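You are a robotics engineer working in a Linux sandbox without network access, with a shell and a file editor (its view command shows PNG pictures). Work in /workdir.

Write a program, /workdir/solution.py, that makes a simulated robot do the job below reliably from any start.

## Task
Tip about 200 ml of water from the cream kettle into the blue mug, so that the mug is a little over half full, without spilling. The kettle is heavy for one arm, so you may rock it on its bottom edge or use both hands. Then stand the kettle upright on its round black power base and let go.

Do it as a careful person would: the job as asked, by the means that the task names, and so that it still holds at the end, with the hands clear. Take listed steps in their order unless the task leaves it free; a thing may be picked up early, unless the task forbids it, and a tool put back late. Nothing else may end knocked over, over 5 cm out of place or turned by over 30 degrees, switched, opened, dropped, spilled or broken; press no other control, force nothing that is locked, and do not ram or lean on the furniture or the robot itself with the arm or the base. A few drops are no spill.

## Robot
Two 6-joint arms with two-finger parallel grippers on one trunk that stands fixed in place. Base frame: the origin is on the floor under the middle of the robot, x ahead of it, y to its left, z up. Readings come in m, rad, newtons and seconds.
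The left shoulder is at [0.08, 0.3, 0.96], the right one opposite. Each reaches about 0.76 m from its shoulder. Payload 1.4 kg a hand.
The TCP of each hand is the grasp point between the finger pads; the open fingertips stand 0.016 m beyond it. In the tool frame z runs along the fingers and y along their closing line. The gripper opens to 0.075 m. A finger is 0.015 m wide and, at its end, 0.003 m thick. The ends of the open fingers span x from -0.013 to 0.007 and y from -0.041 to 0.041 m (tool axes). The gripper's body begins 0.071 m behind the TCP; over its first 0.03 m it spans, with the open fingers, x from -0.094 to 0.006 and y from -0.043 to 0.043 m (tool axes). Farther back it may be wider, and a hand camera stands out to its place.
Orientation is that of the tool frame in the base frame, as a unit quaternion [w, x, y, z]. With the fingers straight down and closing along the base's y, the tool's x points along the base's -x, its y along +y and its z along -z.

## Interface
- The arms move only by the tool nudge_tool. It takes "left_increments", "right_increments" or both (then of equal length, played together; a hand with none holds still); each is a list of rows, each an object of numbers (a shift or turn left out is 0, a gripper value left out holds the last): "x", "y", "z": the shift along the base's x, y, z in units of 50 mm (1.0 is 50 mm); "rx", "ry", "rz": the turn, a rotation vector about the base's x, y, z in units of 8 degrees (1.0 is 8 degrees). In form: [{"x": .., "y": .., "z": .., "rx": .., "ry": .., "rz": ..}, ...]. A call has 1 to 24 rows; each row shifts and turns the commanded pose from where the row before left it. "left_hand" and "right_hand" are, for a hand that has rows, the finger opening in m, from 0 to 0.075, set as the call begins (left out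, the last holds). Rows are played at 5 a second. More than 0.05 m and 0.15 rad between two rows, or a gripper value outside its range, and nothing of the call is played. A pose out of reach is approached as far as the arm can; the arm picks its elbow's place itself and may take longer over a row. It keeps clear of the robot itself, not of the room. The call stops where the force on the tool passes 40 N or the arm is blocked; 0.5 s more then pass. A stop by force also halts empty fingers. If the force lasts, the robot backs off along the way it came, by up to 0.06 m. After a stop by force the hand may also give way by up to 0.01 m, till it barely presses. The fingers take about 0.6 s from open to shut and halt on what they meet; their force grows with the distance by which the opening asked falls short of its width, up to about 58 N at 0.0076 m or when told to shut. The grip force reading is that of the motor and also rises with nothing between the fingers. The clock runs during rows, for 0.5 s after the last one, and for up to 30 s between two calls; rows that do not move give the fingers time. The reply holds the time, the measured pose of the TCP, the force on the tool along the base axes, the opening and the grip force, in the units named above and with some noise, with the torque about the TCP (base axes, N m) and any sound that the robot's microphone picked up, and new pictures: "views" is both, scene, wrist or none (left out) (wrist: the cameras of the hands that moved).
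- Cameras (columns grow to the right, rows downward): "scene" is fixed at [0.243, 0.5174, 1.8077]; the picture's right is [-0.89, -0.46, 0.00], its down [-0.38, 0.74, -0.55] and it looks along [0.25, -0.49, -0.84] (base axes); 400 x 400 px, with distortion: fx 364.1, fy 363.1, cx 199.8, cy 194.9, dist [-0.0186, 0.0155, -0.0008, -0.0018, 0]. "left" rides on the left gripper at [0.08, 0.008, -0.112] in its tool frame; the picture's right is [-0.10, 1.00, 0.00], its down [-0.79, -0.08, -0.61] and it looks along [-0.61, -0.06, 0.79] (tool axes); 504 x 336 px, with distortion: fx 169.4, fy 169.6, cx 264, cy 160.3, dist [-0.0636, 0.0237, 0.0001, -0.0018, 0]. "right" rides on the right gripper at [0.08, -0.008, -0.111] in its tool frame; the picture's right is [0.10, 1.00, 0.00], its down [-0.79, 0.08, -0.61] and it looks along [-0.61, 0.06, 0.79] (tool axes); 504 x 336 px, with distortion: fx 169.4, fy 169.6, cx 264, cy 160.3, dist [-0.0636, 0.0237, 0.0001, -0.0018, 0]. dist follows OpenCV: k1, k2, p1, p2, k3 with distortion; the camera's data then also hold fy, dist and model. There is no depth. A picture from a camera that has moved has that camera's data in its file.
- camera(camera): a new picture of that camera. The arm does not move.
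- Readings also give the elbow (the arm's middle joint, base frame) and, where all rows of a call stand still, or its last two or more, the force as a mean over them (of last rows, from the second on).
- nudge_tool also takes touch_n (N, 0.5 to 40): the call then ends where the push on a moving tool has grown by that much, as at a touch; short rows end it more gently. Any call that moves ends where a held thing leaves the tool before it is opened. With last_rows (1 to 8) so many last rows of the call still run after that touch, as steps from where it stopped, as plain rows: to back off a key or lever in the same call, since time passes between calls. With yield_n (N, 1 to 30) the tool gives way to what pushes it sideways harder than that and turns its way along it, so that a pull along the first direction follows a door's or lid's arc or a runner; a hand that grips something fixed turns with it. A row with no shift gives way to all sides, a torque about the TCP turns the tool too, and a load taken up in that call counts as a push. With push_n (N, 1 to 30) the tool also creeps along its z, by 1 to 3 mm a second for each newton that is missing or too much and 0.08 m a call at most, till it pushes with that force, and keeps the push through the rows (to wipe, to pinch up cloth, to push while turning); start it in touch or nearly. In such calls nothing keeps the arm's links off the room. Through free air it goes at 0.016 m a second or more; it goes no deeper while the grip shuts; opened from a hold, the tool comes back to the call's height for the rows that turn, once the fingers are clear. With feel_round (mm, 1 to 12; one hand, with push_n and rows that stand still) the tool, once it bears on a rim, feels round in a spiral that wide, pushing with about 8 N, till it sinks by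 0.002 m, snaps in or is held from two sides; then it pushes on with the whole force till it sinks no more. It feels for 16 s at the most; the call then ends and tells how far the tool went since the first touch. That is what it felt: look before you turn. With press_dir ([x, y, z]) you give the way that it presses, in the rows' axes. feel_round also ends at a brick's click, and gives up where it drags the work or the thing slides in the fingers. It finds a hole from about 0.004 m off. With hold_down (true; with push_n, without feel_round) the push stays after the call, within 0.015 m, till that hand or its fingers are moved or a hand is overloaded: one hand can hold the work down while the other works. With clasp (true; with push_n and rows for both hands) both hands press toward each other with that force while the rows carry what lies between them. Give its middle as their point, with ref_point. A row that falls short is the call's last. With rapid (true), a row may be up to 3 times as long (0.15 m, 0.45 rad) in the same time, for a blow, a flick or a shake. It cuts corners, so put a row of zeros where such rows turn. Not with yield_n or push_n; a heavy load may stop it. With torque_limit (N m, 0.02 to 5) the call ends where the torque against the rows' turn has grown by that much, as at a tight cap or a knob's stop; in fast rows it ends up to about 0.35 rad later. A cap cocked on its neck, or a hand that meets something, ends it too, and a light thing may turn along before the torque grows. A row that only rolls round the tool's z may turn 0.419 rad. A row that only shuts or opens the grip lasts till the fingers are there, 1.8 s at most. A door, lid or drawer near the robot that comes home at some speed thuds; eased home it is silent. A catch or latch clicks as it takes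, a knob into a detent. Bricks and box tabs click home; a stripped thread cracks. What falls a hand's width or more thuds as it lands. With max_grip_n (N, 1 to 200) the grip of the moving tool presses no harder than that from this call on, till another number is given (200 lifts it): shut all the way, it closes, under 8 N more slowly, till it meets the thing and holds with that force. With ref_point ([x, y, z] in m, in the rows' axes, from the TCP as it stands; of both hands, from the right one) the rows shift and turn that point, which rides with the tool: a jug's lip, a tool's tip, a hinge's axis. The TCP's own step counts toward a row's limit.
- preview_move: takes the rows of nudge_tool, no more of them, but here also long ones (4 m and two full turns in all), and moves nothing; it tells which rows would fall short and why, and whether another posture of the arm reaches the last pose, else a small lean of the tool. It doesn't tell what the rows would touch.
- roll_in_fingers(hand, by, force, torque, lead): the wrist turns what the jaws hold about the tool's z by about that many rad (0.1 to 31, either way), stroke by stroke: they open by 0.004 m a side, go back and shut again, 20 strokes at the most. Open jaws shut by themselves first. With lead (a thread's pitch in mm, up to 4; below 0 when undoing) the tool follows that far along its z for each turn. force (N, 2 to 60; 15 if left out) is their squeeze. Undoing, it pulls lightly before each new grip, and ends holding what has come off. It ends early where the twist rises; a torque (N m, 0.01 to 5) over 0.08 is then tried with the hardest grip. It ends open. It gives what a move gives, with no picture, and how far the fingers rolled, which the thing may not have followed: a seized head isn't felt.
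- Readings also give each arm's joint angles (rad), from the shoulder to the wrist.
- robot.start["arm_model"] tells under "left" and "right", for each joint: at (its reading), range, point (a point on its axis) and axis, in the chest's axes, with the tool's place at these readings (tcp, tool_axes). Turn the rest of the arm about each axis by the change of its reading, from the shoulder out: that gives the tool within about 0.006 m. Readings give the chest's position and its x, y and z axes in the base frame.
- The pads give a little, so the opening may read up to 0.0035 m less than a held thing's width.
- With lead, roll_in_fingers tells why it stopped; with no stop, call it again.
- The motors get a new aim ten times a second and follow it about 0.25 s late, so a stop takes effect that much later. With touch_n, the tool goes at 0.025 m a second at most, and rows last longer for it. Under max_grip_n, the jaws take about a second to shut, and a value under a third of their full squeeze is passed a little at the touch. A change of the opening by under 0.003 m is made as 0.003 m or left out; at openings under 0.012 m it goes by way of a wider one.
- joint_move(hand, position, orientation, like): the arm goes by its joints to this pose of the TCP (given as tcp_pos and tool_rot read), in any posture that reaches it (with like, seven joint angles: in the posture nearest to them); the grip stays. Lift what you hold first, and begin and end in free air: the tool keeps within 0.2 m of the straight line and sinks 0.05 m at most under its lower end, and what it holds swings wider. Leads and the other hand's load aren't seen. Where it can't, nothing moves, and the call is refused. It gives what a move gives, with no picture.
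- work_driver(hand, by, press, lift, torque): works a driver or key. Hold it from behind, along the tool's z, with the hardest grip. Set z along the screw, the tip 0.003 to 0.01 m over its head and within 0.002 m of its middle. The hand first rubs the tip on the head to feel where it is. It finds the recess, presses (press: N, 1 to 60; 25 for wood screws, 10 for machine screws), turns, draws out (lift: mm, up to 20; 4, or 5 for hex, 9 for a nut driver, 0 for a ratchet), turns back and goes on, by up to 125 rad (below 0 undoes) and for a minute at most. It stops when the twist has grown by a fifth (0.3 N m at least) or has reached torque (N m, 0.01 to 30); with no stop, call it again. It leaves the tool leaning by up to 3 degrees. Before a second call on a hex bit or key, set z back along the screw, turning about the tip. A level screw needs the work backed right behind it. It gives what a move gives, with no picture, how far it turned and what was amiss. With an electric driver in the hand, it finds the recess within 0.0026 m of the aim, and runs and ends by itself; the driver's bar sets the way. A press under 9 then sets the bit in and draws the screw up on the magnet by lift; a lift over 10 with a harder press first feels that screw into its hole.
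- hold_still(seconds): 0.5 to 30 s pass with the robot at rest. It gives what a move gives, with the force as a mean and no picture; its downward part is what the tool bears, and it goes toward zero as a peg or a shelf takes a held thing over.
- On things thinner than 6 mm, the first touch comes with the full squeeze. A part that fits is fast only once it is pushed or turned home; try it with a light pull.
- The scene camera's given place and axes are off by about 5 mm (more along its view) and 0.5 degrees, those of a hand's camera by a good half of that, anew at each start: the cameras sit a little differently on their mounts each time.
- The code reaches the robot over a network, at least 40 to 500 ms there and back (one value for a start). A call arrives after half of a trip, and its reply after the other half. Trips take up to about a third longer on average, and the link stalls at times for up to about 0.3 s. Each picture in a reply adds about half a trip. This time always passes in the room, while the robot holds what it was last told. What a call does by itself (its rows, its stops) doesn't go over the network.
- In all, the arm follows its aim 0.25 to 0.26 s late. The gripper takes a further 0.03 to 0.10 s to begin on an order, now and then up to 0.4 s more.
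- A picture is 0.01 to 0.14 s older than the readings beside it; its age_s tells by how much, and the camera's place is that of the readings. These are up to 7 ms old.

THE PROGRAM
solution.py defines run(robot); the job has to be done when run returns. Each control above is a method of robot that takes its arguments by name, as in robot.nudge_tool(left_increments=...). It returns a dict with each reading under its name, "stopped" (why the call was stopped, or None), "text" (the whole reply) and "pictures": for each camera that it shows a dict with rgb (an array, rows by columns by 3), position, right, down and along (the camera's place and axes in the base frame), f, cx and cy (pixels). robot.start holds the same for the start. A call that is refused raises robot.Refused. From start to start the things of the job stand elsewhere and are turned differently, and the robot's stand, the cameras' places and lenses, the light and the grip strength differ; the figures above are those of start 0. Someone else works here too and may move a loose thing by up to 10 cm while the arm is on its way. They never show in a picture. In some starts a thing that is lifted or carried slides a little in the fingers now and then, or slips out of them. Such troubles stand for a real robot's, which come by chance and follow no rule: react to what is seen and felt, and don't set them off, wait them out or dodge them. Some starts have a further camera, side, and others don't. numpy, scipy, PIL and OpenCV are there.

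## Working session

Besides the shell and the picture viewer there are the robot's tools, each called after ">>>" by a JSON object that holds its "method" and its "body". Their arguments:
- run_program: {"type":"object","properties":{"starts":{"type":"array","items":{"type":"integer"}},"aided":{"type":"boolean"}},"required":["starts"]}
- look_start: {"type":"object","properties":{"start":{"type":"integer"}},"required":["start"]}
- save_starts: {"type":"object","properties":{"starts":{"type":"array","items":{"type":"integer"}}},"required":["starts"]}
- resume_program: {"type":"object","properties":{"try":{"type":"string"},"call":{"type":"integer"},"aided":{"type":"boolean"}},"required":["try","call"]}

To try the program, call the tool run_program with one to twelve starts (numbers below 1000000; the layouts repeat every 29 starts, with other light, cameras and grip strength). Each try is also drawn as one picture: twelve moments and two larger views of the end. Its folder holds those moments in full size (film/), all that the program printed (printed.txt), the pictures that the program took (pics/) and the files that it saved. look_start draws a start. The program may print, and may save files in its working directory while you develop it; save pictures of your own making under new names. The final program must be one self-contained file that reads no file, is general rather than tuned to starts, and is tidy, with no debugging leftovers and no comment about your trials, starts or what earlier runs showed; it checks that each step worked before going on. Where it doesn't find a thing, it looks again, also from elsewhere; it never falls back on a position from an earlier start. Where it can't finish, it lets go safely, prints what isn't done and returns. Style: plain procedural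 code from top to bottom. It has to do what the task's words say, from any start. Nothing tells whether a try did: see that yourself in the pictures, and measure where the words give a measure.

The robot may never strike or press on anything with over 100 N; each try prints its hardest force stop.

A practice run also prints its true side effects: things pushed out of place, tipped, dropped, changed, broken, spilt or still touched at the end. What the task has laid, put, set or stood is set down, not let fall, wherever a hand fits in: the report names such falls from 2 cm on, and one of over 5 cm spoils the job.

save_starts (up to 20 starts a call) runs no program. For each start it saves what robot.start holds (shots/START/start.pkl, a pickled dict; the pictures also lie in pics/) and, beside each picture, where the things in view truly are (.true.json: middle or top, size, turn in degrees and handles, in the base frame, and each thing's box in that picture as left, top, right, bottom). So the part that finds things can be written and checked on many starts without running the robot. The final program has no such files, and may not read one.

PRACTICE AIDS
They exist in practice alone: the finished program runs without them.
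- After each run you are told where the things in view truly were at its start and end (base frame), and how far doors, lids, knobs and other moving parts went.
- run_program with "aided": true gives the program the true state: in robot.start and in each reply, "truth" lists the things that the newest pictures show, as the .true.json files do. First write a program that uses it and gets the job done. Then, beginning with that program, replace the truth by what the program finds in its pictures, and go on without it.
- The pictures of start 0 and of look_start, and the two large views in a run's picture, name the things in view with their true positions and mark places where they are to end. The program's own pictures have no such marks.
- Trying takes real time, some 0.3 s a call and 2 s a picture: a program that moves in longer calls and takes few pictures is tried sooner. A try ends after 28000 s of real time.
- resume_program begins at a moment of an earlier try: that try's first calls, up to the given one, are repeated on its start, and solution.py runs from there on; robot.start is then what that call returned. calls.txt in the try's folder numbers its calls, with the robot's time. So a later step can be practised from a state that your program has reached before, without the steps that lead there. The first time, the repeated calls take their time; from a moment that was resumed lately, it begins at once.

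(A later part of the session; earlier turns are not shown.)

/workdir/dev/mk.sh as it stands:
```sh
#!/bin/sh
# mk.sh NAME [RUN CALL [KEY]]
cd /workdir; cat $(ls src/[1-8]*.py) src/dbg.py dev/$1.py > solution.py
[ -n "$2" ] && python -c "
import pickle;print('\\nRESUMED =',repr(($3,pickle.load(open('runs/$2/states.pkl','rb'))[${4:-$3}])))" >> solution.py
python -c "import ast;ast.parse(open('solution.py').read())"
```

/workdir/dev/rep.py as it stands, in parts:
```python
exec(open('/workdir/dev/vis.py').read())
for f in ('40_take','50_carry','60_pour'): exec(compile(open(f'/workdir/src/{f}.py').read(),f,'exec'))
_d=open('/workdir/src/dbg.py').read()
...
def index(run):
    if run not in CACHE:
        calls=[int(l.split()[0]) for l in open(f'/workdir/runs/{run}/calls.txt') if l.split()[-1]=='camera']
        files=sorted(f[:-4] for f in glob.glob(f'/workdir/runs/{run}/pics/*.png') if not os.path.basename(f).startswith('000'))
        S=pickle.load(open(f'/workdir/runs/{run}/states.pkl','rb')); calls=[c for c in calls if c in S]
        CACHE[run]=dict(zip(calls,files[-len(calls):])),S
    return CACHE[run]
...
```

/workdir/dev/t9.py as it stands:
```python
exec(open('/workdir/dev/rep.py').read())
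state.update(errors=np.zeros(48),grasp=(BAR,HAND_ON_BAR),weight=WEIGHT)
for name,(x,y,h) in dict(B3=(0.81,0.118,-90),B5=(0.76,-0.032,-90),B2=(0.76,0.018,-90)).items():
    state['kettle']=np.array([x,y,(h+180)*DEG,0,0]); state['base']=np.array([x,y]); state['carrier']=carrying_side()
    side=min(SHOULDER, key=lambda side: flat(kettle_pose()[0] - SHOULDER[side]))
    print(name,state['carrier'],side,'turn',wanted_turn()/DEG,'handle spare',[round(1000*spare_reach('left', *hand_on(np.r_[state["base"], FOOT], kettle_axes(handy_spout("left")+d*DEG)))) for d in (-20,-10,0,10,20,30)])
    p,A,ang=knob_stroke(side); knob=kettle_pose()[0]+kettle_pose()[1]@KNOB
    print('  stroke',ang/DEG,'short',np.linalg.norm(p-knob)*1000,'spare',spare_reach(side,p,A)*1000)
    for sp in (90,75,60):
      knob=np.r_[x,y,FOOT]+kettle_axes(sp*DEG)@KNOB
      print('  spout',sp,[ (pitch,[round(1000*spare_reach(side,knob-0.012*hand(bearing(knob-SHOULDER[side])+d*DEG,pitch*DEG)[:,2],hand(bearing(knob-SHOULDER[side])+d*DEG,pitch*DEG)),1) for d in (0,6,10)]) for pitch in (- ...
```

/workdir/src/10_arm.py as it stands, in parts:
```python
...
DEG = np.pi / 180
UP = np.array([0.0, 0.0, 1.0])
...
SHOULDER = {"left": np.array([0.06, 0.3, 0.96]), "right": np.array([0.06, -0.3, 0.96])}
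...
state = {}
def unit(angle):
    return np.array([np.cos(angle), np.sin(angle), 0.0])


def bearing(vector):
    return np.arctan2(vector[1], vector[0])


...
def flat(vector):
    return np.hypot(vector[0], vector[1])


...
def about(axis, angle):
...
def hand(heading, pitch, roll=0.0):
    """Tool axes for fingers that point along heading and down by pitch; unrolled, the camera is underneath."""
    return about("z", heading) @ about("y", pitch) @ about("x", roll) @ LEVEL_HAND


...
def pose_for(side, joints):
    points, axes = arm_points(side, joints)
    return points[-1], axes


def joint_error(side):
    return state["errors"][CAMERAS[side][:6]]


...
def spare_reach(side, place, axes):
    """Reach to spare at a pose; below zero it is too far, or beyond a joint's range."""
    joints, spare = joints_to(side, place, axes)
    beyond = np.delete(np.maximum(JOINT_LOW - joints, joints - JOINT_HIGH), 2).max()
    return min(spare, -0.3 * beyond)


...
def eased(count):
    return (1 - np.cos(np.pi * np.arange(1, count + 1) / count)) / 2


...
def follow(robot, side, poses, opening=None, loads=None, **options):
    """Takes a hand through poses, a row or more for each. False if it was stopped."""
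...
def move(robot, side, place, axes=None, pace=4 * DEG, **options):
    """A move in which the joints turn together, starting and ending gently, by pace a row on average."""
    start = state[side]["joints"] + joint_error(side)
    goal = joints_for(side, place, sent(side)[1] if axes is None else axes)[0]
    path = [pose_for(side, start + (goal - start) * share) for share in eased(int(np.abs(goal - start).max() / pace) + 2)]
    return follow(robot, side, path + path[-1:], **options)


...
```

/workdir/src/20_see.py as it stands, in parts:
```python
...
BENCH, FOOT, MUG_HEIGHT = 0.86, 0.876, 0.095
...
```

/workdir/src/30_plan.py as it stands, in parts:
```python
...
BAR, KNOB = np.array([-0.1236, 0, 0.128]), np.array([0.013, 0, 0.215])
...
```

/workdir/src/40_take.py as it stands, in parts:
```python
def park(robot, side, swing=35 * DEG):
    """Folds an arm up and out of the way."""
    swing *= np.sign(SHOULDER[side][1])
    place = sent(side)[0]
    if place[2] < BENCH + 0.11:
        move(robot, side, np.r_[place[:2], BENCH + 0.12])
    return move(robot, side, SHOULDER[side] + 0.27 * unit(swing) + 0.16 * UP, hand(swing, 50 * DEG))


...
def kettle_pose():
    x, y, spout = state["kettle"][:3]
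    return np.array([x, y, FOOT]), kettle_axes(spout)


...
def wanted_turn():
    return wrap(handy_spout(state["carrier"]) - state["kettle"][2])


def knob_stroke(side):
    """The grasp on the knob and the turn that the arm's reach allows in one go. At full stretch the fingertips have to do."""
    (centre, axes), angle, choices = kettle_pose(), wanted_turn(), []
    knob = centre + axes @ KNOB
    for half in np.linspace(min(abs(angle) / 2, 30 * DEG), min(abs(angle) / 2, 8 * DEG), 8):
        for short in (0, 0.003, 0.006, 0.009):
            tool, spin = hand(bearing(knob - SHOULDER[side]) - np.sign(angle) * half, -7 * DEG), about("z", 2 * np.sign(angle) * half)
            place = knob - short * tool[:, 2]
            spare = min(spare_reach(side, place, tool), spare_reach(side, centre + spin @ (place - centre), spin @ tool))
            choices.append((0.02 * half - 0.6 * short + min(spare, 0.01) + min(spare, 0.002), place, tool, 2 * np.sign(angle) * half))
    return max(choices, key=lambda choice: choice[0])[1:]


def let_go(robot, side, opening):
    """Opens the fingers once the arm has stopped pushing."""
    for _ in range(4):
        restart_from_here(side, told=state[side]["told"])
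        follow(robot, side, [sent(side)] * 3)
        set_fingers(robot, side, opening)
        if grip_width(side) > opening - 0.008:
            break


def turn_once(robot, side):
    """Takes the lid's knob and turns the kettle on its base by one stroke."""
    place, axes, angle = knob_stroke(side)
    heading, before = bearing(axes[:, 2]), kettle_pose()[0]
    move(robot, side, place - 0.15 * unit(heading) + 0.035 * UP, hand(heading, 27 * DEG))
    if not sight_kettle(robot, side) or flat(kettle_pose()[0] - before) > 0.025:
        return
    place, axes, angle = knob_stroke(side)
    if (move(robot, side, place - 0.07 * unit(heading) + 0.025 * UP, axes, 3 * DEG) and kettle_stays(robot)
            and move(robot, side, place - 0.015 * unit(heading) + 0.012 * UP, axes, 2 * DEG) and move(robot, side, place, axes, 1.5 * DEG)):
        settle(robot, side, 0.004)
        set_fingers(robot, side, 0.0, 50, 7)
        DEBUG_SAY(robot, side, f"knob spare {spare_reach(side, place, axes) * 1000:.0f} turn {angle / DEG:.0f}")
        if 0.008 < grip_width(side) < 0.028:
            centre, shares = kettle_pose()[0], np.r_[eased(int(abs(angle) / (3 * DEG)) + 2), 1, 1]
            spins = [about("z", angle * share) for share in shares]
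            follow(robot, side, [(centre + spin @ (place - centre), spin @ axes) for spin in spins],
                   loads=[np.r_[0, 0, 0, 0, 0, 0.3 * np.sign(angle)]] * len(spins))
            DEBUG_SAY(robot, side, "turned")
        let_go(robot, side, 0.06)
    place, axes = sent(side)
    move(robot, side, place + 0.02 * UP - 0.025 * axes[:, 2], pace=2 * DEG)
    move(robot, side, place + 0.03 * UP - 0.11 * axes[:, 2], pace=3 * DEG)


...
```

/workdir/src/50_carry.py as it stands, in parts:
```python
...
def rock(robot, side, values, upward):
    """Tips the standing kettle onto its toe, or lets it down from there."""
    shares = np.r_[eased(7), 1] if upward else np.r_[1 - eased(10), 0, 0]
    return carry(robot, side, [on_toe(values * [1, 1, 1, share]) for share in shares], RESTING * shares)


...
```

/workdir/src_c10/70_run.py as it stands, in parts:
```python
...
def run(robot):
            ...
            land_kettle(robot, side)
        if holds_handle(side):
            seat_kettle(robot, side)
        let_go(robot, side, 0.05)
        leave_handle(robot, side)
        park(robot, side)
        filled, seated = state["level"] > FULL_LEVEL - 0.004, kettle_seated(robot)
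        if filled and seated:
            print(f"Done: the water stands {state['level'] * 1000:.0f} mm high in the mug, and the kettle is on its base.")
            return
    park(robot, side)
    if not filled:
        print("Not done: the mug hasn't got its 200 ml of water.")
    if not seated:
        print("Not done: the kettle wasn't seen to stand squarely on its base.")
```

```bash
cd /workdir && cat > dev/ed.py <<'EOF'
def sub(path, old, new, count=1):
    path='/workdir/src/'+path+'.py'; s=open(path).read(); assert old in s, (path, old[:70]); open(path,'w').write(s.replace(old,new,count))
def between(path, start, end, new):
    path='/workdir/src/'+path+'.py'; s=open(path).read(); a=s.index(start); b=s.index(end,a) if end else len(s); open(path,'w').write(s[:a]+new+s[b:])
EOF
python - <<'EOF'
exec(open('/workdir/dev/ed.py').read())
sub('40_take','''        move(robot, side, np.r_[place[:2], BENCH + 0.12])
''','''        lean_back = np.array([0, -0.11 / flat(place - SHOULDER[side]), 0, 0, 0, 0])
        move(robot, side, *pose_for(side, state[side]["joints"] + joint_error(side) + lean_back))
''')
between('40_take','def knob_stroke(','def let_go(','''def knob_stroke(side):
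    """The grasp on the knob and the turn that the arm's reach allows in one go. At full stretch the fingertips have to do."""
    (centre, axes), angle, choices = kettle_pose(), wanted_turn(), []
    knob = centre + axes @ KNOB
    for half in np.sign(angle) * np.linspace(min(abs(angle) / 2, 30 * DEG), min(abs(angle) / 2, 8 * DEG), 8):
        for short, rise in ((0, 0), (0.003, 0), (0.006, 0), (0.009, 1), (0.012, 2)):
            tool, spin = hand(bearing(knob - SHOULDER[side]) - half, -(7 + rise) * DEG), about("z", 2 * half)
            place = knob - short * tool[:, 2] + 0.001 * rise * UP
            spare = min(spare_reach(side, place, tool), spare_reach(side, centre + spin @ (place - centre), spin @ tool))
            choices.append((0.02 * abs(half) - 0.6 * short + min(spare, 0.01) + min(spare, 0.002), place, tool, 2 * half, spare))
    return max(choices, key=lambda choice: choice[0])[1:]


''')
sub('40_take','''    """Takes the lid's knob and turns the kettle on its base by one stroke."""
    place, axes, angle = knob_stroke(side)
''','''    """Takes the lid's knob and turns the kettle on its base by one stroke, drawing it a little nearer if it is hard to reach."""
    place, axes = knob_stroke(side)[:2]
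''')
sub('40_take','''    place, axes, angle = knob_stroke(side)
    if (move''','''    place, axes, angle, spare = knob_stroke(side)
    if (move''')
sub('40_take','''            spins = [about("z", angle * share) for share in shares]
            follow(robot, side, [(centre + spin @ (place - centre), spin @ axes) for spin in spins],
''','''            spins, nearer = [about("z", angle * share) for share in shares], np.clip(0.006 - spare, 0, 0.006) * unit(heading)
            follow(robot, side, [(centre + spin @ (place - centre) - share * nearer, spin @ axes) for spin, share in zip(spins, shares)],
''')
sub('50_carry','np.r_[eased(7), 1] if upward','np.r_[eased(12), 1] if upward')
sub('70_run','''            print(f"Done: the water stands {state['level'] * 1000:.0f} mm high in the mug, and the kettle is on its base.")
''','''            print(f"Done: the kettle is on its base, and the water is {'seen' if state['level_seen'] else 'reckoned'} "
                  f"to stand {state['level'] * 1000:.0f} mm high in the mug.")
''')
EOF
cat dev/e0.py; sh dev/mk.sh e0; python dev/t9.py | grep -A1 "^B"
```

```text
B3 left left turn -45.64011302638285 handle spare [43, 50, 48, 38, 19, -7]
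Traceback (most recent call last):
  File "/workdir/dev/t9.py", line 7, in <module>
    p,A,ang=knob_stroke(side); knob=kettle_pose()[0]+kettle_pose()[1]@KNOB
    ^^^^^^^
ValueError: too many values to unpack (expected 3)
```

>>> {"method": "run_program", "body": {"starts": [61,62,63,65,67,68,69,71,73,78,79,81], "aided": true}}

```text
start 61: the program ran to its end; ended at 409 s after 238 calls; force stops 0; side effects: none; picture: runs/065_start61/film.png
truly, at the start (base frame, m): kettle middle [0.794, 0.068, 0.974], turned -45.0 degrees; mug middle [0.413, -0.136, 0.907], turned 41.0 degrees; kettle base middle [0.772, 0.091, 0.871], turned -45.0 degrees; ukulele middle [0.779, -0.41, 0.894], turned -137.0 degrees; cleaning sponge middle [0.587, -0.007, 0.875]; plug middle [0.511, 0.61, 0.886], turned -45.0 degrees; tap head middle [0.585, 0.514, 1.009], turned to 0.0 degrees (shut 0.0, open 85.0); ukulele a string middle [0.757, -0.412, 0.929], slid to -0.0 (shut 0.0, open 0.003); ukulele e string middle [0.765, -0.404, 0.929], slid to -0.0 (shut 0.0, open 0.003); ukulele c string middle [0.774, -0.397, 0.929], slid to -0.0 (shut 0.0, open 0.003); ukulele g string middle [0.782, -0.389, 0.929], slid to -0.0 (shut 0.0, open 0.003); picks drawer middle [0.748, -0.242, 0.66], slid to 0.0 (shut 0.0, open 0.35); bench tuner middle [0.82, -0.24, 0.87], turned -45.0 degrees; kettle switch middle [0.743, -0.017, 0.898], turned to 0.0 degrees (shut 0.0, open 14.0)
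truly, at the end (base frame, m): kettle middle [0.749, 0.071, 0.974], turned -136.0 degrees; mug middle [0.413, -0.136, 0.907], turned 41.0 degrees; kettle base middle [0.774, 0.091, 0.871], turned -46.0 degrees; tap head middle [0.585, 0.514, 1.009], turned to 0.0 degrees (shut 0.0, open 85.0)
truly, parts that move: tap head turns from 0 (shut) to 85 (open) degrees: 0 at the start, 0 to 0 on the way, 0 at the end; ukulele a string slides from 0 (shut) to 3 (open) mm: -0 at the start, -0 to -0 on the way, -0 at the end; ukulele e string slides from 0 (shut) to 3 (open) mm: -0 at the start, -0 to -0 on the way, -0 at the end; ukulele c string slides from 0 (shut) to 3 (open) mm: -0 at the start, -0 to -0 on the way, -0 at the end; ukulele g string slides from 0 (shut) to 3 (open) mm: -0 at the start, -0 to -0 on the way, -0 at the end; picks drawer slides from 0 (shut) to 350 (open) mm: 0 at the start, 0 to 0 on the way, 0 at the end; kettle switch turns from 0 (shut) to 14 (open) degrees: 0 at the start, 0 to 0 on the way, 0 at the end; kettle lid turns from 0 (shut) to 82 (open) degrees: -0 at the start, -0 to 2 on the way, -0 at the end
The left arm stopped in row 6 (left hand): the held thing left the tool; the commanded pose i
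Done: the kettle is on its base, and the water is seen to stand 63 mm high in the mug.

start 62: the program ran to its end; ended at 434 s after 252 calls; force stops 0; side effects: none; picture: runs/065_start62/film.png
truly, at the start (base frame, m): kettle middle [0.794, 0.068, 0.974], turned -45.0 degrees; mug middle [0.499, -0.091, 0.907], turned -96.0 degrees; kettle base middle [0.772, 0.091, 0.871], turned -45.0 degrees; ukulele middle [0.779, -0.41, 0.894], turned -137.0 degrees; cleaning sponge middle [0.587, -0.007, 0.875]; plug middle [0.511, 0.61, 0.886], turned -45.0 degrees; tap head middle [0.585, 0.514, 1.009], turned to 0.0 degrees (shut 0.0, open 85.0); ukulele a string middle [0.757, -0.412, 0.929], slid to -0.0 (shut 0.0, open 0.003); ukulele e string middle [0.765, -0.404, 0.929], slid to -0.0 (shut 0.0, open 0.003); ukulele c string middle [0.774, -0.397, 0.929], slid to -0.0 (shut 0.0, open 0.003); ukulele g string middle [0.782, -0.389, 0.929], slid to -0.0 (shut 0.0, open 0.003); picks drawer middle [0.748, -0.242, 0.66], slid to 0.0 (shut 0.0, open 0.35); bench tuner middle [0.82, -0.24, 0.87], turned -45.0 degrees; kettle switch middle [0.743, -0.017, 0.898], turned to 0.0 degrees (shut 0.0, open 14.0)
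truly, at the end (base frame, m): kettle middle [0.747, 0.07, 0.974], turned -138.0 degrees; mug middle [0.499, -0.091, 0.907], turned -96.0 degrees; kettle base middle [0.772, 0.09, 0.871], turned -45.0 degrees; tap head middle [0.585, 0.514, 1.009], turned to 0.0 degrees (shut 0.0, open 85.0); plug middle [0.511, 0.61, 0.886], turned -45.0 degrees
truly, parts that move: tap head turns from 0 (shut) to 85 (open) degrees: 0 at the start, 0 to 0 on the way, 0 at the end; ukulele a string slides from 0 (shut) to 3 (open) mm: -0 at the start, -0 to -0 on the way, -0 at the end; ukulele e string slides from 0 (shut) to 3 (open) mm: -0 at the start, -0 to -0 on the way, -0 at the end; ukulele c string slides from 0 (shut) to 3 (open) mm: -0 at the start, -0 to -0 on the way, -0 at the end; ukulele g string slides from 0 (shut) to 3 (open) mm: -0 at the start, -0 to -0 on the way, -0 at the end; picks drawer slides from 0 (shut) to 350 (open) mm: 0 at the start, 0 to 0 on the way, 0 at the end; kettle switch turns from 0 (shut) to 14 (open) degrees: 0 at the start, 0 to 0 on the way, 0 at the end; kettle lid turns from 0 (shut) to 82 (open) degrees: -0 at the start, -0 to 0.4 on the way, -0 at the end
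Done: the kettle is on its base, and the water is seen to stand 59 mm high in the mug.

start 63: the program ran to its end; ended at 410 s after 207 calls; force stops 0; side effects: none; picture: runs/065_start63/film.png
truly, at the start (base frame, m): kettle middle [0.794, 0.068, 0.974], turned -45.0 degrees; mug middle [0.503, -0.1, 0.907], turned 101.0 degrees; kettle base middle [0.772, 0.091, 0.871], turned -45.0 degrees; ukulele middle [0.779, -0.41, 0.894], turned -137.0 degrees; cleaning sponge middle [0.587, -0.007, 0.875]; plug middle [0.511, 0.61, 0.886], turned -45.0 degrees; tap head middle [0.585, 0.514, 1.009], turned to 0.0 degrees (shut 0.0, open 85.0); ukulele a string middle [0.757, -0.412, 0.929], slid to -0.0 (shut 0.0, open 0.003); ukulele e string middle [0.765, -0.404, 0.929], slid to -0.0 (shut 0.0, open 0.003); ukulele c string middle [0.774, -0.397, 0.929], slid to -0.0 (shut 0.0, open 0.003); ukulele g string middle [0.782, -0.389, 0.929], slid to -0.0 (shut 0.0, open 0.003); picks drawer middle [0.748, -0.242, 0.66], slid to 0.0 (shut 0.0, open 0.35); bench tuner middle [0.82, -0.24, 0.87], turned -45.0 degrees
truly, at the end (base frame, m): kettle middle [0.749, 0.065, 0.974], turned -140.0 degrees; mug middle [0.503, -0.1, 0.907], turned 101.0 degrees; kettle base middle [0.773, 0.09, 0.871], turned -45.0 degrees; tap head middle [0.585, 0.514, 1.009], turned to 0.0 degrees (shut 0.0, open 85.0); room light switch rocker middle [0.414, 0.768, 1.243], turned to 7.0 degrees (shut -7.0, open 7.0); plug middle [0.511, 0.61, 0.886], turned -45.0 degrees
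truly, parts that move: tap head turns from 0 (shut) to 85 (open) degrees: 0 at the start, 0 to 0 on the way, 0 at the end; ukulele a string slides from 0 (shut) to 3 (open) mm: -0 at the start, -0 to -0 on the way, -0 at the end; ukulele e string slides from 0 (shut) to 3 (open) mm: -0 at the start, -0 to -0 on the way, -0 at the end; ukulele c string slides from 0 (shut) to 3 (open) mm: -0 at the start, -0 to -0 on the way, -0 at the end; ukulele g string slides from 0 (shut) to 3 (open) mm: -0 at the start, -0 to -0 on the way, -0 at the end; picks drawer slides from 0 (shut) to 350 (open) mm: 0 at the start, 0 to 0 on the way, 0 at the end; room light switch rocker turns from -7 (shut) to 7 (open) degrees: 7 at the start, 7 to 7 on the way, 7 at the end; kettle lid turns from 0 (shut) to 82 (open) degrees: -0 at the start, -0 to 0.5 on the way, -0 at the end
Done: the kettle is on its base, and the water is reckoned to stand 58 mm high in the mug.

start 65: the program ran to its end; ended at 306 s after 213 calls; force stops 0; side effects: none; picture: runs/065_start65/film.png
truly, at the start (base frame, m): kettle middle [0.794, 0.139, 0.974], turned -45.0 degrees; mug middle [0.447, -0.04, 0.907], turned -128.0 degrees; kettle base middle [0.772, 0.161, 0.871], turned -45.0 degrees; ukulele middle [0.779, -0.339, 0.894], turned -137.0 degrees; cleaning sponge middle [0.587, 0.064, 0.875]; tap head middle [0.585, 0.585, 1.009], turned to 0.0 degrees (shut 0.0, open 85.0); ukulele a string middle [0.757, -0.342, 0.929], slid to -0.0 (shut 0.0, open 0.003); ukulele e string middle [0.765, -0.334, 0.929], slid to -0.0 (shut 0.0, open 0.003); ukulele c string middle [0.774, -0.326, 0.929], slid to -0.0 (shut 0.0, open 0.003); ukulele g string middle [0.782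, -0.318, 0.929], slid to -0.0 (shut 0.0, open 0.003); plug middle [0.511, 0.68, 0.886], turned -45.0 degrees; kettle switch middle [0.743, 0.054, 0.898], turned to 0.0 degrees (shut 0.0, open 14.0); picks drawer middle [0.748, -0.171, 0.66], slid to 0.0 (shut 0.0, open 0.35); bench tuner middle [0.82, -0.17, 0.87], turned -45.0 degrees; kettle lid middle [0.775, 0.159, 1.075], turned to -0.0 degrees (shut 0.0, open 82.0)
truly, at the end (base frame, m): kettle middle [0.747, 0.14, 0.974], turned -134.0 degrees; mug middle [0.447, -0.04, 0.907], turned -128.0 degrees; kettle base middle [0.772, 0.161, 0.871], turned -45.0 degrees; tap head middle [0.585, 0.585, 1.009], turned to 0.0 degrees (shut 0.0, open 85.0); plug middle [0.511, 0.68, 0.886], turned -45.0 degrees; room light switch rocker middle [0.414, 0.838, 1.243], turned to 7.0 degrees (shut -7.0, open 7.0)
truly, parts that move: tap head turns from 0 (shut) to 85 (open) degrees: 0 at the start, 0 to 0 on the way, 0 at the end; ukulele a string slides from 0 (shut) to 3 (open) mm: -0 at the start, -0 to -0 on the way, -0 at the end; ukulele e string slides from 0 (shut) to 3 (open) mm: -0 at the start, -0 to -0 on the way, -0 at the end; ukulele c string slides from 0 (shut) to 3 (open) mm: -0 at the start, -0 to -0 on the way, -0 at the end; ukulele g string slides from 0 (shut) to 3 (open) mm: -0 at the start, -0 to -0 on the way, -0 at the end; kettle switch turns from 0 (shut) to 14 (open) degrees: 0 at the start, 0 to 0 on the way, 0 at the end; picks drawer slides from 0 (shut) to 350 (open) mm: 0 at the start, 0 to 0 on the way, 0 at the end; kettle lid turns from 0 (shut) to 82 (open) degrees: -0 at the start, -0 to 0.6 on the way, -0 at the end
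Done: the kettle is on its base, and the water is seen to stand 61 mm high in the mug.

start 67: the program ran to its end; ended at 406 s after 254 calls; force stops 0; side effects: none; picture: runs/065_start67/film.png
truly, at the start (base frame, m): kettle middle [0.794, 0.068, 0.974], turned -45.0 degrees; mug middle [0.527, -0.162, 0.907], turned -30.0 degrees; kettle base middle [0.772, 0.091, 0.871], turned -45.0 degrees; ukulele middle [0.779, -0.41, 0.894], turned -137.0 degrees; cleaning sponge middle [0.587, -0.007, 0.875]; plug middle [0.511, 0.61, 0.886], turned -45.0 degrees; tap head middle [0.585, 0.514, 1.009], turned to 0.0 degrees (shut 0.0, open 85.0); ukulele a string middle [0.757, -0.412, 0.929], slid to -0.0 (shut 0.0, open 0.003); ukulele e string middle [0.765, -0.404, 0.929], slid to -0.0 (shut 0.0, open 0.003); ukulele c string middle [0.774, -0.397, 0.929], slid to -0.0 (shut 0.0, open 0.003); ukulele g string middle [0.782, -0.389, 0.929], slid to -0.0 (shut 0.0, open 0.003); picks drawer middle [0.748, -0.242, 0.66], slid to 0.0 (shut 0.0, open 0.35); bench tuner middle [0.82, -0.24, 0.87], turned -45.0 degrees; kettle switch middle [0.743, -0.017, 0.898], turned to 0.0 degrees (shut 0.0, open 14.0)
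truly, at the end (base frame, m): kettle middle [0.749, 0.069, 0.974], turned -140.0 degrees; mug middle [0.527, -0.162, 0.907], turned -30.0 degrees; kettle base middle [0.773, 0.089, 0.871], turned -45.0 degrees; tap head middle [0.585, 0.514, 1.009], turned to 0.0 degrees (shut 0.0, open 85.0); room light switch rocker middle [0.414, 0.768, 1.243], turned to 7.0 degrees (shut -7.0, open 7.0)
truly, parts that move: tap head turns from 0 (shut) to 85 (open) degrees: 0 at the start, 0 to 0 on the way, 0 at the end; ukulele a string slides from 0 (shut) to 3 (open) mm: -0 at the start, -0 to -0 on the way, -0 at the end; ukulele e string slides from 0 (shut) to 3 (open) mm: -0 at the start, -0 to -0 on the way, -0 at the end; ukulele c string slides from 0 (shut) to 3 (open) mm: -0 at the start, -0 to -0 on the way, -0 at the end; ukulele g string slides from 0 (shut) to 3 (open) mm: -0 at the start, -0 to -0 on the way, -0 at the end; picks drawer slides from 0 (shut) to 350 (open) mm: 0 at the start, 0 to 0 on the way, 0 at the end; kettle switch turns from 0 (shut) to 14 (open) degrees: 0 at the start, 0 to 0 on the way, 0 at the end; room light switch rocker turns from -7 (shut) to 7 (open) degrees: 7 at the start, 7 to 7 on the way, 7 at the end
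Done: the kettle is on its base, and the water is seen to stand 61 mm high in the mug.

start 68: the program ran to its end; ended at 418 s after 180 calls; force stops 0; side effects: kettle tipped; spilled 476 ml or g; mug blue was pushed out of place; kettle was dropped, not set down; something was spilt; picture: runs/065_start68/film.png
truly, at the start (base frame, m): kettle middle [0.76, -0.013, 0.974], turned -90.0 degrees; mug middle [0.448, 0.079, 0.907], turned -61.0 degrees; kettle base middle [0.76, 0.018, 0.871], turned -90.0 degrees; bench tuner power key middle [0.564, -0.296, 0.882], slid to -0.0 (shut 0.0, open 0.002); bench tuner middle [0.56, -0.25, 0.87], turned -90.0 degrees; ukulele g string middle [0.428, -0.328, 0.929], slid to -0.0 (shut 0.0, open 0.003); ukulele c string middle [0.417, -0.328, 0.929], slid to -0.0 (shut 0.0, open 0.003); ukulele e string middle [0.405, -0.327, 0.929], slid to -0.0 (shut 0.0, open 0.003); ukulele a string middle [0.394, -0.327, 0.929], slid to -0.0 (shut 0.0, open 0.003); ukulele middle [0.41, -0.341, 0.894], turned 178.0 degrees; metronome tempo knob middle [0.622, -0.26, 0.896], turned to 135.0 degrees (shut 0.0, open 270.0); metronome run knob middle [0.622, -0.2, 0.896], turned to 0.0 degrees (shut 0.0, open 90.0); metronome rod middle [0.641, -0.23, 0.99], turned to -0.0 degrees (shut -30.0, open 30.0); metronome middle [0.678, -0.23, 0.965], turned -90.0 degrees; parts scale tare key middle [0.64, -0.455, 0.884], slid to -0.0 (shut 0.0, open 0.002); foam windscreen middle [0.54, -0.53, 0.889]
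truly, at the end (base frame, m): kettle middle [0.484, -0.067, 0.932], turned -122.0 degrees; mug middle [0.4, 0.104, 0.907], turned 178.0 degrees; kettle base middle [0.76, 0.017, 0.871], turned -90.0 degrees; ukulele a string middle [0.388, -0.345, 0.929], slid to -0.0 (shut 0.0, open 0.003); ukulele e string middle [0.399, -0.346, 0.929], slid to -0.0 (shut 0.0, open 0.003); ukulele c string middle [0.411, -0.346, 0.929], slid to -0.0 (shut 0.0, open 0.003); ukulele g string middle [0.422, -0.346, 0.929], slid to -0.0 (shut 0.0, open 0.003); ukulele middle [0.405, -0.359, 0.894], turned 180.0 degrees; ukulele a peg middle [0.362, -0.547, 0.898], turned to 0.0 degrees (shut -180.0, open 180.0); ukulele e peg middle [0.362, -0.583, 0.898], turned to 0.0 degrees (shut -180.0, open 180.0); ukulele g peg middle [0.447, -0.547, 0.898], turned to -0.0 degrees (shut -180.0, open 180.0); kettle switch middle [0.418, -0.047, 1.036], turned to -0.0 degrees (shut 0.0, open 14.0); bench tuner power key middle [0.564, -0.296, 0.882], slid to -0.0 (shut 0.0, open 0.002); foam windscreen middle [0.54, -0.53, 0.889]; bench tuner middle [0.56, -0.25, 0.87], turned -90.0 degrees; metronome rod middle [0.641, -0.23, 0.99], turned to -0.0 degrees (shut -30.0, open 30.0)
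truly, parts that move: bench tuner power key slides from 0 (shut) to 2 (open) mm: -0 at the start, -0 to -0 on the way, -0 at the end; ukulele g string slides from 0 (shut) to 3 (open) mm: -0 at the start, -0 to -0 on the way, -0 at the end; ukulele c string slides from 0 (shut) to 3 (open) mm: -0 at the start, -0 to -0 on the way, -0 at the end; ukulele e string slides from 0 (shut) to 3 (open) mm: -0 at the start, -0 to -0 on the way, -0 at the end; ukulele a string slides from 0 (shut) to 3 (open) mm: -0 at the start, -0 to -0 on the way, -0 at the end; metronome tempo knob turns from 0 (shut) to 270 (open) degrees: 135 at the start, 135 to 135 on the way, 135 at the end; metronome run knob turns from 0 (shut) to 90 (open) degrees: 0 at the start, 0 to 0 on the way, 0 at the end; metronome rod turns from -30 (shut) to 30 (open) degrees: -0 at the start, -0 to -0 on the way, -0 at the end
The left arm stopped in row 7 (left hand): the held thing left the tool; the commanded pose i
Not done: the kettle wasn't seen to stand squarely on its base.

start 69: the program ran to its end; ended at 480 s after 261 calls; force stops 0; side effects: none; picture: runs/065_start69/film.png
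truly, at the start (base frame, m): kettle middle [0.81, 0.087, 0.974], turned -90.0 degrees; mug middle [0.41, 0.196, 0.907], turned -120.0 degrees; kettle base middle [0.81, 0.118, 0.871], turned -90.0 degrees; ukulele a string middle [0.444, -0.227, 0.929], slid to -0.0 (shut 0.0, open 0.003); cleaning sponge middle [0.61, 0.18, 0.875]; ukulele a peg middle [0.412, -0.427, 0.898], turned to 0.0 degrees (shut -180.0, open 180.0); ukulele e string middle [0.455, -0.227, 0.929], slid to -0.0 (shut 0.0, open 0.003); ukulele c string middle [0.467, -0.228, 0.929], slid to -0.0 (shut 0.0, open 0.003); ukulele g string middle [0.478, -0.228, 0.929], slid to -0.0 (shut 0.0, open 0.003); ukulele e peg middle [0.41, -0.463, 0.898], turned to 0.0 degrees (shut -180.0, open 180.0); ukulele middle [0.46, -0.241, 0.894], turned 178.0 degrees; foam windscreen middle [0.59, -0.43, 0.889]; kettle switch middle [0.713, 0.063, 0.898], turned to 0.0 degrees (shut 0.0, open 14.0); bench tuner power key middle [0.614, -0.196, 0.882], slid to -0.0 (shut 0.0, open 0.002); hand microphone middle [0.44, -0.629, 0.884], turned 95.0 degrees; bench tuner middle [0.61, -0.15, 0.87], turned -90.0 degrees
truly, at the end (base frame, m): kettle middle [0.775, 0.085, 0.974], turned -136.0 degrees; mug middle [0.41, 0.196, 0.907], turned -120.0 degrees; kettle base middle [0.798, 0.108, 0.871], turned -101.0 degrees; ukulele e peg middle [0.41, -0.463, 0.898], turned to 0.0 degrees (shut -180.0, open 180.0); ukulele a peg middle [0.412, -0.427, 0.898], turned to 0.0 degrees (shut -180.0, open 180.0); hand microphone middle [0.44, -0.629, 0.884], turned 95.0 degrees; ukulele a string middle [0.444, -0.227, 0.929], slid to -0.0 (shut 0.0, open 0.003); ukulele e string middle [0.455, -0.227, 0.929], slid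 to -0.0 (shut 0.0, open 0.003); ukulele c string middle [0.467, -0.228, 0.929], slid to -0.0 (shut 0.0, open 0.003); ukulele g string middle [0.478, -0.228, 0.929], slid to -0.0 (shut 0.0, open 0.003); hand microphone middle [0.54, -0.619, 0.884], turned 88.0 degrees; foam windscreen middle [0.59, -0.43, 0.889]
truly, parts that move: ukulele a string slides from 0 (shut) to 3 (open) mm: -0 at the start, -0 to -0 on the way, -0 at the end; ukulele a peg turns from -180 (shut) to 180 (open) degrees: 0 at the start, 0 to 0 on the way, 0 at the end; ukulele e string slides from 0 (shut) to 3 (open) mm: -0 at the start, -0 to -0 on the way, -0 at the end; ukulele c string slides from 0 (shut) to 3 (open) mm: -0 at the start, -0 to -0 on the way, -0 at the end; ukulele g string slides from 0 (shut) to 3 (open) mm: -0 at the start, -0 to -0 on the way, -0 at the end; ukulele e peg turns from -180 (shut) to 180 (open) degrees: 0 at the start, 0 to 0 on the way, 0 at the end; kettle switch turns from 0 (shut) to 14 (open) degrees: 0 at the start, 0 to 0 on the way, 0 at the end; bench tuner power key slides from 0 (shut) to 2 (open) mm: -0 at the start, -0 to -0 on the way, -0 at the end
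Done: the kettle is on its base, and the water is reckoned to stand 57 mm high in the mug.

start 71: the program ran to its end; ended at 247 s after 164 calls; force stops 0; side effects: none; picture: runs/065_start71/film.png
truly, at the start (base frame, m): kettle middle [0.76, 0.087, 0.974], turned -90.0 degrees; mug middle [0.383, 0.16, 0.907], turned -128.0 degrees; kettle base middle [0.76, 0.118, 0.871], turned -90.0 degrees; ukulele a string middle [0.394, -0.227, 0.929], slid to -0.0 (shut 0.0, open 0.003); ukulele e string middle [0.405, -0.227, 0.929], slid to -0.0 (shut 0.0, open 0.003); ukulele a peg middle [0.362, -0.427, 0.898], turned to 0.0 degrees (shut -180.0, open 180.0); ukulele c string middle [0.417, -0.228, 0.929], slid to -0.0 (shut 0.0, open 0.003); ukulele g string middle [0.428, -0.228, 0.929], slid to -0.0 (shut 0.0, open 0.003); ukulele e peg middle [0.36, -0.463, 0.898], turned to 0.0 degrees (shut -180.0, open 180.0); ukulele g peg middle [0.446, -0.43, 0.898], turned to -0.0 degrees (shut -180.0, open 180.0); cleaning sponge middle [0.56, 0.18, 0.875]; ukulele c peg middle [0.445, -0.466, 0.898], turned to -0.0 degrees (shut -180.0, open 180.0); ukulele middle [0.41, -0.241, 0.894], turned 178.0 degrees; foam windscreen middle [0.54, -0.43, 0.889]; bench tuner middle [0.56, -0.15, 0.87], turned -90.0 degrees; hand microphone middle [0.39, -0.629, 0.884], turned 95.0 degrees
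truly, at the end (base frame, m): kettle middle [0.741, 0.098, 0.974], turned -137.0 degrees; mug middle [0.383, 0.16, 0.907], turned -128.0 degrees; kettle base middle [0.76, 0.118, 0.871], turned -90.0 degrees; ukulele e peg middle [0.36, -0.463, 0.898], turned to 0.0 degrees (shut -180.0, open 180.0); ukulele a peg middle [0.362, -0.427, 0.898], turned to 0.0 degrees (shut -180.0, open 180.0); ukulele c peg middle [0.445, -0.466, 0.898], turned to -0.0 degrees (shut -180.0, open 180.0); ukulele g peg middle [0.446, -0.43, 0.898], turned to -0.0 degrees (shut -180.0, open 180.0); hand microphone middle [0.39, -0.629, 0.884], turned 95.0 degrees; ukulele a string middle [0.394, -0.227, 0.929], slid to -0.0 (shut 0.0, open 0.003); ukulele e string middle [0.405, -0.227, 0.929], slid to -0.0 (shut 0.0, open 0.003); ukulele c string middle [0.417, -0.228, 0.929], slid to -0.0 (shut 0.0, open 0.003); ukulele g string middle [0.428, -0.228, 0.929], slid to -0.0 (shut 0.0, open 0.003); foam windscreen middle [0.54, -0.43, 0.889]; hand microphone middle [0.49, -0.619, 0.884], turned 88.0 degrees; ukulele middle [0.41, -0.241, 0.894], turned 178.0 degrees; parts scale tare key middle [0.64, -0.355, 0.884], slid to -0.0 (shut 0.0, open 0.002)
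truly, parts that move: ukulele a string slides from 0 (shut) to 3 (open) mm: -0 at the start, -0 to -0 on the way, -0 at the end; ukulele e string slides from 0 (shut) to 3 (open) mm: -0 at the start, -0 to -0 on the way, -0 at the end; ukulele a peg turns from -180 (shut) to 180 (open) degrees: 0 at the start, 0 to 0 on the way, 0 at the end; ukulele c string slides from 0 (shut) to 3 (open) mm: -0 at the start, -0 to -0 on the way, -0 at the end; ukulele g string slides from 0 (shut) to 3 (open) mm: -0 at the start, -0 to -0 on the way, -0 at the end; ukulele e peg turns from -180 (shut) to 180 (open) degrees: 0 at the start, 0 to 0 on the way, 0 at the end; ukulele g peg turns from -180 (shut) to 180 (open) degrees: -0 at the start, -0 to -0 on the way, -0 at the end; ukulele c peg turns from -180 (shut) to 180 (open) degrees: -0 at the start, -0 to -0 on the way, -0 at the end
Done: the kettle is on its base, and the water is seen to stand 60 mm high in the mug.

start 73: the program ran to its end; ended at 281 s after 184 calls; force stops 0; side effects: none; picture: runs/065_start73/film.png
truly, at the start (base frame, m): kettle middle [0.76, 0.037, 0.974], turned -90.0 degrees; mug middle [0.416, 0.097, 0.907], turned -55.0 degrees; kettle base middle [0.76, 0.068, 0.871], turned -90.0 degrees; ukulele g string middle [0.428, -0.278, 0.929], slid to -0.0 (shut 0.0, open 0.003); bench tuner power key middle [0.564, -0.246, 0.882], slid to -0.0 (shut 0.0, open 0.002); ukulele c string middle [0.417, -0.278, 0.929], slid to -0.0 (shut 0.0, open 0.003); ukulele e string middle [0.405, -0.277, 0.929], slid to -0.0 (shut 0.0, open 0.003); ukulele a string middle [0.394, -0.277, 0.929], slid to -0.0 (shut 0.0, open 0.003); bench tuner middle [0.56, -0.2, 0.87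], turned -90.0 degrees; metronome tempo knob middle [0.622, -0.21, 0.896], turned to 135.0 degrees (shut 0.0, open 270.0); ukulele middle [0.41, -0.291, 0.894], turned 178.0 degrees; foam windscreen middle [0.54, -0.48, 0.889]; metronome run knob middle [0.622, -0.15, 0.896], turned to 0.0 degrees (shut 0.0, open 90.0); metronome rod middle [0.641, -0.18, 0.99], turned to -0.0 degrees (shut -30.0, open 30.0); parts scale middle [0.71, -0.36, 0.871], turned -90.0 degrees; metronome middle [0.678, -0.18, 0.965], turned -90.0 degrees
truly, at the end (base frame, m): kettle middle [0.738, 0.047, 0.974], turned -139.0 degrees; mug middle [0.416, 0.097, 0.907], turned -55.0 degrees; kettle base middle [0.76, 0.068, 0.871], turned -90.0 degrees; ukulele a peg middle [0.362, -0.477, 0.898], turned to 0.0 degrees (shut -180.0, open 180.0); ukulele e peg middle [0.36, -0.513, 0.898], turned to 0.0 degrees (shut -180.0, open 180.0); ukulele g peg middle [0.446, -0.48, 0.898], turned to -0.0 degrees (shut -180.0, open 180.0); ukulele c peg middle [0.445, -0.516, 0.898], turned to -0.0 degrees (shut -180.0, open 180.0); ukulele a string middle [0.394, -0.277, 0.929], slid to -0.0 (shut 0.0, open 0.003); ukulele e string middle [0.405, -0.277, 0.929], slid to -0.0 (shut 0.0, open 0.003); ukulele c string middle [0.417, -0.278, 0.929], slid to -0.0 (shut 0.0, open 0.003); ukulele g string middle [0.428, -0.278, 0.929], slid to -0.0 (shut 0.0, open 0.003); hand microphone middle [0.39, -0.679, 0.884], turned 95.0 degrees; foam windscreen middle [0.54, -0.48, 0.889]; hand microphone middle [0.49, -0.669, 0.884], turned 88.0 degrees; ukulele middle [0.41, -0.291, 0.894], turned 178.0 degrees; bench tuner power key middle [0.564, -0.246, 0.882], slid to -0.0 (shut 0.0, open 0.002)
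truly, parts that move: ukulele g string slides from 0 (shut) to 3 (open) mm: -0 at the start, -0 to -0 on the way, -0 at the end; bench tuner power key slides from 0 (shut) to 2 (open) mm: -0 at the start, -0 to -0 on the way, -0 at the end; ukulele c string slides from 0 (shut) to 3 (open) mm: -0 at the start, -0 to -0 on the way, -0 at the end; ukulele e string slides from 0 (shut) to 3 (open) mm: -0 at the start, -0 to -0 on the way, -0 at the end; ukulele a string slides from 0 (shut) to 3 (open) mm: -0 at the start, -0 to -0 on the way, -0 at the end; metronome tempo knob turns from 0 (shut) to 270 (open) degrees: 135 at the start, 135 to 135 on the way, 135 at the end; metronome run knob turns from 0 (shut) to 90 (open) degrees: 0 at the start, 0 to 0 on the way, 0 at the end; metronome rod turns from -30 (shut) to 30 (open) degrees: -0 at the start, -0 to -0 on the way, -0 at the end
Done: the kettle is on its base, and the water is reckoned to stand 58 mm high in the mug.

start 78: the program ran to its end; ended at 323 s after 203 calls; force stops 0; side effects: none; picture: runs/065_start78/film.png
truly, at the start (base frame, m): kettle middle [0.76, -0.013, 0.974], turned -90.0 degrees; mug middle [0.427, 0.097, 0.907], turned -140.0 degrees; kettle base middle [0.76, 0.018, 0.871], turned -90.0 degrees; bench tuner power key middle [0.564, -0.296, 0.882], slid to -0.0 (shut 0.0, open 0.002); bench tuner middle [0.56, -0.25, 0.87], turned -90.0 degrees; ukulele g string middle [0.428, -0.328, 0.929], slid to -0.0 (shut 0.0, open 0.003); ukulele c string middle [0.417, -0.328, 0.929], slid to -0.0 (shut 0.0, open 0.003); ukulele e string middle [0.405, -0.327, 0.929], slid to -0.0 (shut 0.0, open 0.003); ukulele a string middle [0.394, -0.327, 0.929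], slid to -0.0 (shut 0.0, open 0.003); ukulele middle [0.41, -0.341, 0.894], turned 178.0 degrees; metronome tempo knob middle [0.622, -0.26, 0.896], turned to 135.0 degrees (shut 0.0, open 270.0); metronome run knob middle [0.622, -0.2, 0.896], turned to 0.0 degrees (shut 0.0, open 90.0); metronome rod middle [0.641, -0.23, 0.99], turned to -0.0 degrees (shut -30.0, open 30.0); metronome middle [0.678, -0.23, 0.965], turned -90.0 degrees; parts scale tare key middle [0.64, -0.455, 0.884], slid to -0.0 (shut 0.0, open 0.002); foam windscreen middle [0.54, -0.53, 0.889]
truly, at the end (base frame, m): kettle middle [0.739, 0.001, 0.974], turned -143.0 degrees; mug middle [0.427, 0.097, 0.907], turned -140.0 degrees; kettle base middle [0.76, 0.018, 0.871], turned -90.0 degrees; ukulele a peg middle [0.362, -0.527, 0.898], turned to 0.0 degrees (shut -180.0, open 180.0); ukulele a string middle [0.394, -0.327, 0.929], slid to -0.0 (shut 0.0, open 0.003); ukulele e peg middle [0.36, -0.563, 0.898], turned to 0.0 degrees (shut -180.0, open 180.0); ukulele e string middle [0.405, -0.327, 0.929], slid to -0.0 (shut 0.0, open 0.003); ukulele c string middle [0.417, -0.328, 0.929], slid to -0.0 (shut 0.0, open 0.003); ukulele g string middle [0.428, -0.328, 0.929], slid to -0.0 (shut 0.0, open 0.003); ukulele middle [0.41, -0.341, 0.894], turned 178.0 degrees; foam windscreen middle [0.54, -0.53, 0.889]; hand microphone middle [0.39, -0.729, 0.884], turned 95.0 degrees; hand microphone middle [0.49, -0.719, 0.884], turned 88.0 degrees; bench tuner power key middle [0.564, -0.296, 0.882], slid to -0.0 (shut 0.0, open 0.002); bench tuner middle [0.56, -0.25, 0.87], turned -90.0 degrees
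truly, parts that move: bench tuner power key slides from 0 (shut) to 2 (open) mm: -0 at the start, -0 to -0 on the way, -0 at the end; ukulele g string slides from 0 (shut) to 3 (open) mm: -0 at the start, -0 to -0 on the way, -0 at the end; ukulele c string slides from 0 (shut) to 3 (open) mm: -0 at the start, -0 to -0 on the way, -0 at the end; ukulele e string slides from 0 (shut) to 3 (open) mm: -0 at the start, -0 to -0 on the way, -0 at the end; ukulele a string slides from 0 (shut) to 3 (open) mm: -0 at the start, -0 to -0 on the way, -0 at the end; metronome tempo knob turns from 0 (shut) to 270 (open) degrees: 135 at the start, 135 to 135 on the way, 135 at the end; metronome run knob turns from 0 (shut) to 90 (open) degrees: 0 at the start, 0 to 0 on the way, 0 at the end; metronome rod turns from -30 (shut) to 30 (open) degrees: -0 at the start, -0 to -0 on the way, -0 at the end
Done: the kettle is on its base, and the water is seen to stand 59 mm high in the mug.

start 79: the program ran to its end; ended at 219 s after 114 calls; force stops 0; side effects: none; picture: runs/065_start79/film.png
truly, at the start (base frame, m): kettle middle [0.76, -0.063, 0.974], turned -90.0 degrees; mug middle [0.422, -0.005, 0.907], turned 83.0 degrees; kettle base middle [0.76, -0.032, 0.871], turned -90.0 degrees; ukulele a string middle [0.394, -0.377, 0.929], slid to -0.0 (shut 0.0, open 0.003); ukulele e string middle [0.405, -0.377, 0.929], slid to -0.0 (shut 0.0, open 0.003); ukulele a peg middle [0.362, -0.577, 0.898], turned to 0.0 degrees (shut -180.0, open 180.0); ukulele c string middle [0.417, -0.378, 0.929], slid to -0.0 (shut 0.0, open 0.003); ukulele g string middle [0.428, -0.378, 0.929], slid to -0.0 (shut 0.0, open 0.003); ukulele e peg middle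 [0.36, -0.613, 0.898], turned to 0.0 degrees (shut -180.0, open 180.0); ukulele g peg middle [0.446, -0.58, 0.898], turned to -0.0 degrees (shut -180.0, open 180.0); ukulele c peg middle [0.445, -0.616, 0.898], turned to -0.0 degrees (shut -180.0, open 180.0); ukulele middle [0.41, -0.391, 0.894], turned 178.0 degrees; foam windscreen middle [0.54, -0.58, 0.889]; hand microphone middle [0.39, -0.779, 0.884], turned 95.0 degrees; bench tuner power key middle [0.564, -0.346, 0.882], slid to -0.0 (shut 0.0, open 0.002); bench tuner middle [0.56, -0.3, 0.87], turned -90.0 degrees
truly, at the end (base frame, m): kettle middle [0.76, -0.063, 0.974], turned -90.0 degrees; mug middle [0.422, -0.005, 0.907], turned 83.0 degrees; kettle base middle [0.76, -0.032, 0.871], turned -90.0 degrees; ukulele a string middle [0.394, -0.377, 0.929], slid to -0.0 (shut 0.0, open 0.003); ukulele e string middle [0.405, -0.377, 0.929], slid to -0.0 (shut 0.0, open 0.003); ukulele c string middle [0.417, -0.378, 0.929], slid to -0.0 (shut 0.0, open 0.003); ukulele g string middle [0.428, -0.378, 0.929], slid to -0.0 (shut 0.0, open 0.003); ukulele a peg middle [0.362, -0.577, 0.898], turned to 0.0 degrees (shut -180.0, open 180.0); ukulele e peg middle [0.36, -0.613, 0.898], turned to 0.0 degrees (shut -180.0, open 180.0); ukulele g peg middle [0.446, -0.58, 0.898], turned to -0.0 degrees (shut -180.0, open 180.0); ukulele c peg middle [0.445, -0.616, 0.898], turned to -0.0 degrees (shut -180.0, open 180.0); ukulele middle [0.41, -0.391, 0.894], turned 178.0 degrees; foam windscreen middle [0.54, -0.58, 0.889]; bench tuner power key middle [0.564, -0.346, 0.882], slid to -0.0 (shut 0.0, open 0.002); hand microphone middle [0.39, -0.779, 0.884], turned 95.0 degrees; bench tuner middle [0.56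, -0.3, 0.87], turned -90.0 degrees
truly, parts that move: ukulele a string slides from 0 (shut) to 3 (open) mm: -0 at the start, -0 to -0 on the way, -0 at the end; ukulele e string slides from 0 (shut) to 3 (open) mm: -0 at the start, -0 to -0 on the way, -0 at the end; ukulele a peg turns from -180 (shut) to 180 (open) degrees: 0 at the start, 0 to 0 on the way, 0 at the end; ukulele c string slides from 0 (shut) to 3 (open) mm: -0 at the start, -0 to -0 on the way, -0 at the end; ukulele g string slides from 0 (shut) to 3 (open) mm: -0 at the start, -0 to -0 on the way, -0 at the end; ukulele e peg turns from -180 (shut) to 180 (open) degrees: 0 at the start, 0 to 0 on the way, 0 at the end; ukulele g peg turns from -180 (shut) to 180 (open) degrees: -0 at the start, -0 to -0 on the way, -0 at the end; ukulele c peg turns from -180 (shut) to 180 (open) degrees: -0 at the start, -0 to -0 on the way, -0 at the end
Not done: the mug hasn't got its 200 ml of water.

start 81: the program ran to its end; ended at 305 s after 182 calls; force stops 0; side effects: none; picture: runs/065_start81/film.png
truly, at the start (base frame, m): kettle middle [0.76, -0.063, 0.974], turned -90.0 degrees; mug middle [0.434, -0.008, 0.907], turned -174.0 degrees; kettle base middle [0.76, -0.032, 0.871], turned -90.0 degrees; ukulele a string middle [0.394, -0.377, 0.929], slid to -0.0 (shut 0.0, open 0.003); ukulele e string middle [0.405, -0.377, 0.929], slid to -0.0 (shut 0.0, open 0.003); ukulele a peg middle [0.362, -0.577, 0.898], turned to 0.0 degrees (shut -180.0, open 180.0); ukulele c string middle [0.417, -0.378, 0.929], slid to -0.0 (shut 0.0, open 0.003); ukulele g string middle [0.428, -0.378, 0.929], slid to -0.0 (shut 0.0, open 0.003); ukulele e peg middle [0.36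, -0.613, 0.898], turned to 0.0 degrees (shut -180.0, open 180.0); ukulele g peg middle [0.446, -0.58, 0.898], turned to -0.0 degrees (shut -180.0, open 180.0); ukulele middle [0.41, -0.391, 0.894], turned 178.0 degrees; foam windscreen middle [0.54, -0.58, 0.889]; hand microphone middle [0.39, -0.779, 0.884], turned 95.0 degrees; bench tuner power key middle [0.564, -0.346, 0.882], slid to -0.0 (shut 0.0, open 0.002); bench tuner middle [0.56, -0.3, 0.87], turned -90.0 degrees; cleaning sponge middle [0.56, 0.03, 0.875]
truly, at the end (base frame, m): kettle middle [0.737, -0.052, 0.974], turned -147.0 degrees; mug middle [0.434, -0.008, 0.907], turned -174.0 degrees; kettle base middle [0.761, -0.034, 0.871], turned -91.0 degrees; ukulele a string middle [0.394, -0.377, 0.929], slid to -0.0 (shut 0.0, open 0.003); ukulele e string middle [0.405, -0.377, 0.929], slid to -0.0 (shut 0.0, open 0.003); ukulele c string middle [0.417, -0.378, 0.929], slid to -0.0 (shut 0.0, open 0.003); ukulele g string middle [0.428, -0.378, 0.929], slid to -0.0 (shut 0.0, open 0.003); ukulele a peg middle [0.362, -0.577, 0.898], turned to 0.0 degrees (shut -180.0, open 180.0); ukulele e peg middle [0.36, -0.613, 0.898], turned to 0.0 degrees (shut -180.0, open 180.0); ukulele g peg middle [0.446, -0.58, 0.898], turned to -0.0 degrees (shut -180.0, open 180.0); ukulele middle [0.41, -0.391, 0.894], turned 178.0 degrees; foam windscreen middle [0.54, -0.58, 0.889]; bench tuner power key middle [0.564, -0.346, 0.882], slid to -0.0 (shut 0.0, open 0.002); bench tuner middle [0.56, -0.3, 0.87], turned -90.0 degrees; hand microphone middle [0.39, -0.779, 0.884], turned 95.0 degrees; metronome rod middle [0.641, -0.28, 0.99], turned to -0.0 degrees (shut -30.0, open 30.0)
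truly, parts that move: ukulele a string slides from 0 (shut) to 3 (open) mm: -0 at the start, -0 to -0 on the way, -0 at the end; ukulele e string slides from 0 (shut) to 3 (open) mm: -0 at the start, -0 to -0 on the way, -0 at the end; ukulele a peg turns from -180 (shut) to 180 (open) degrees: 0 at the start, 0 to 0 on the way, 0 at the end; ukulele c string slides from 0 (shut) to 3 (open) mm: -0 at the start, -0 to -0 on the way, -0 at the end; ukulele g string slides from 0 (shut) to 3 (open) mm: -0 at the start, -0 to -0 on the way, -0 at the end; ukulele e peg turns from -180 (shut) to 180 (open) degrees: 0 at the start, 0 to 0 on the way, 0 at the end; ukulele g peg turns from -180 (shut) to 180 (open) degrees: -0 at the start, -0 to -0 on the way, -0 at the end; bench tuner power key slides from 0 (shut) to 2 (open) mm: -0 at the start, -0 to -0 on the way, -0 at the end
Done: the kettle is on its base, and the water is reckoned to stand 55 mm high in the mug.
```

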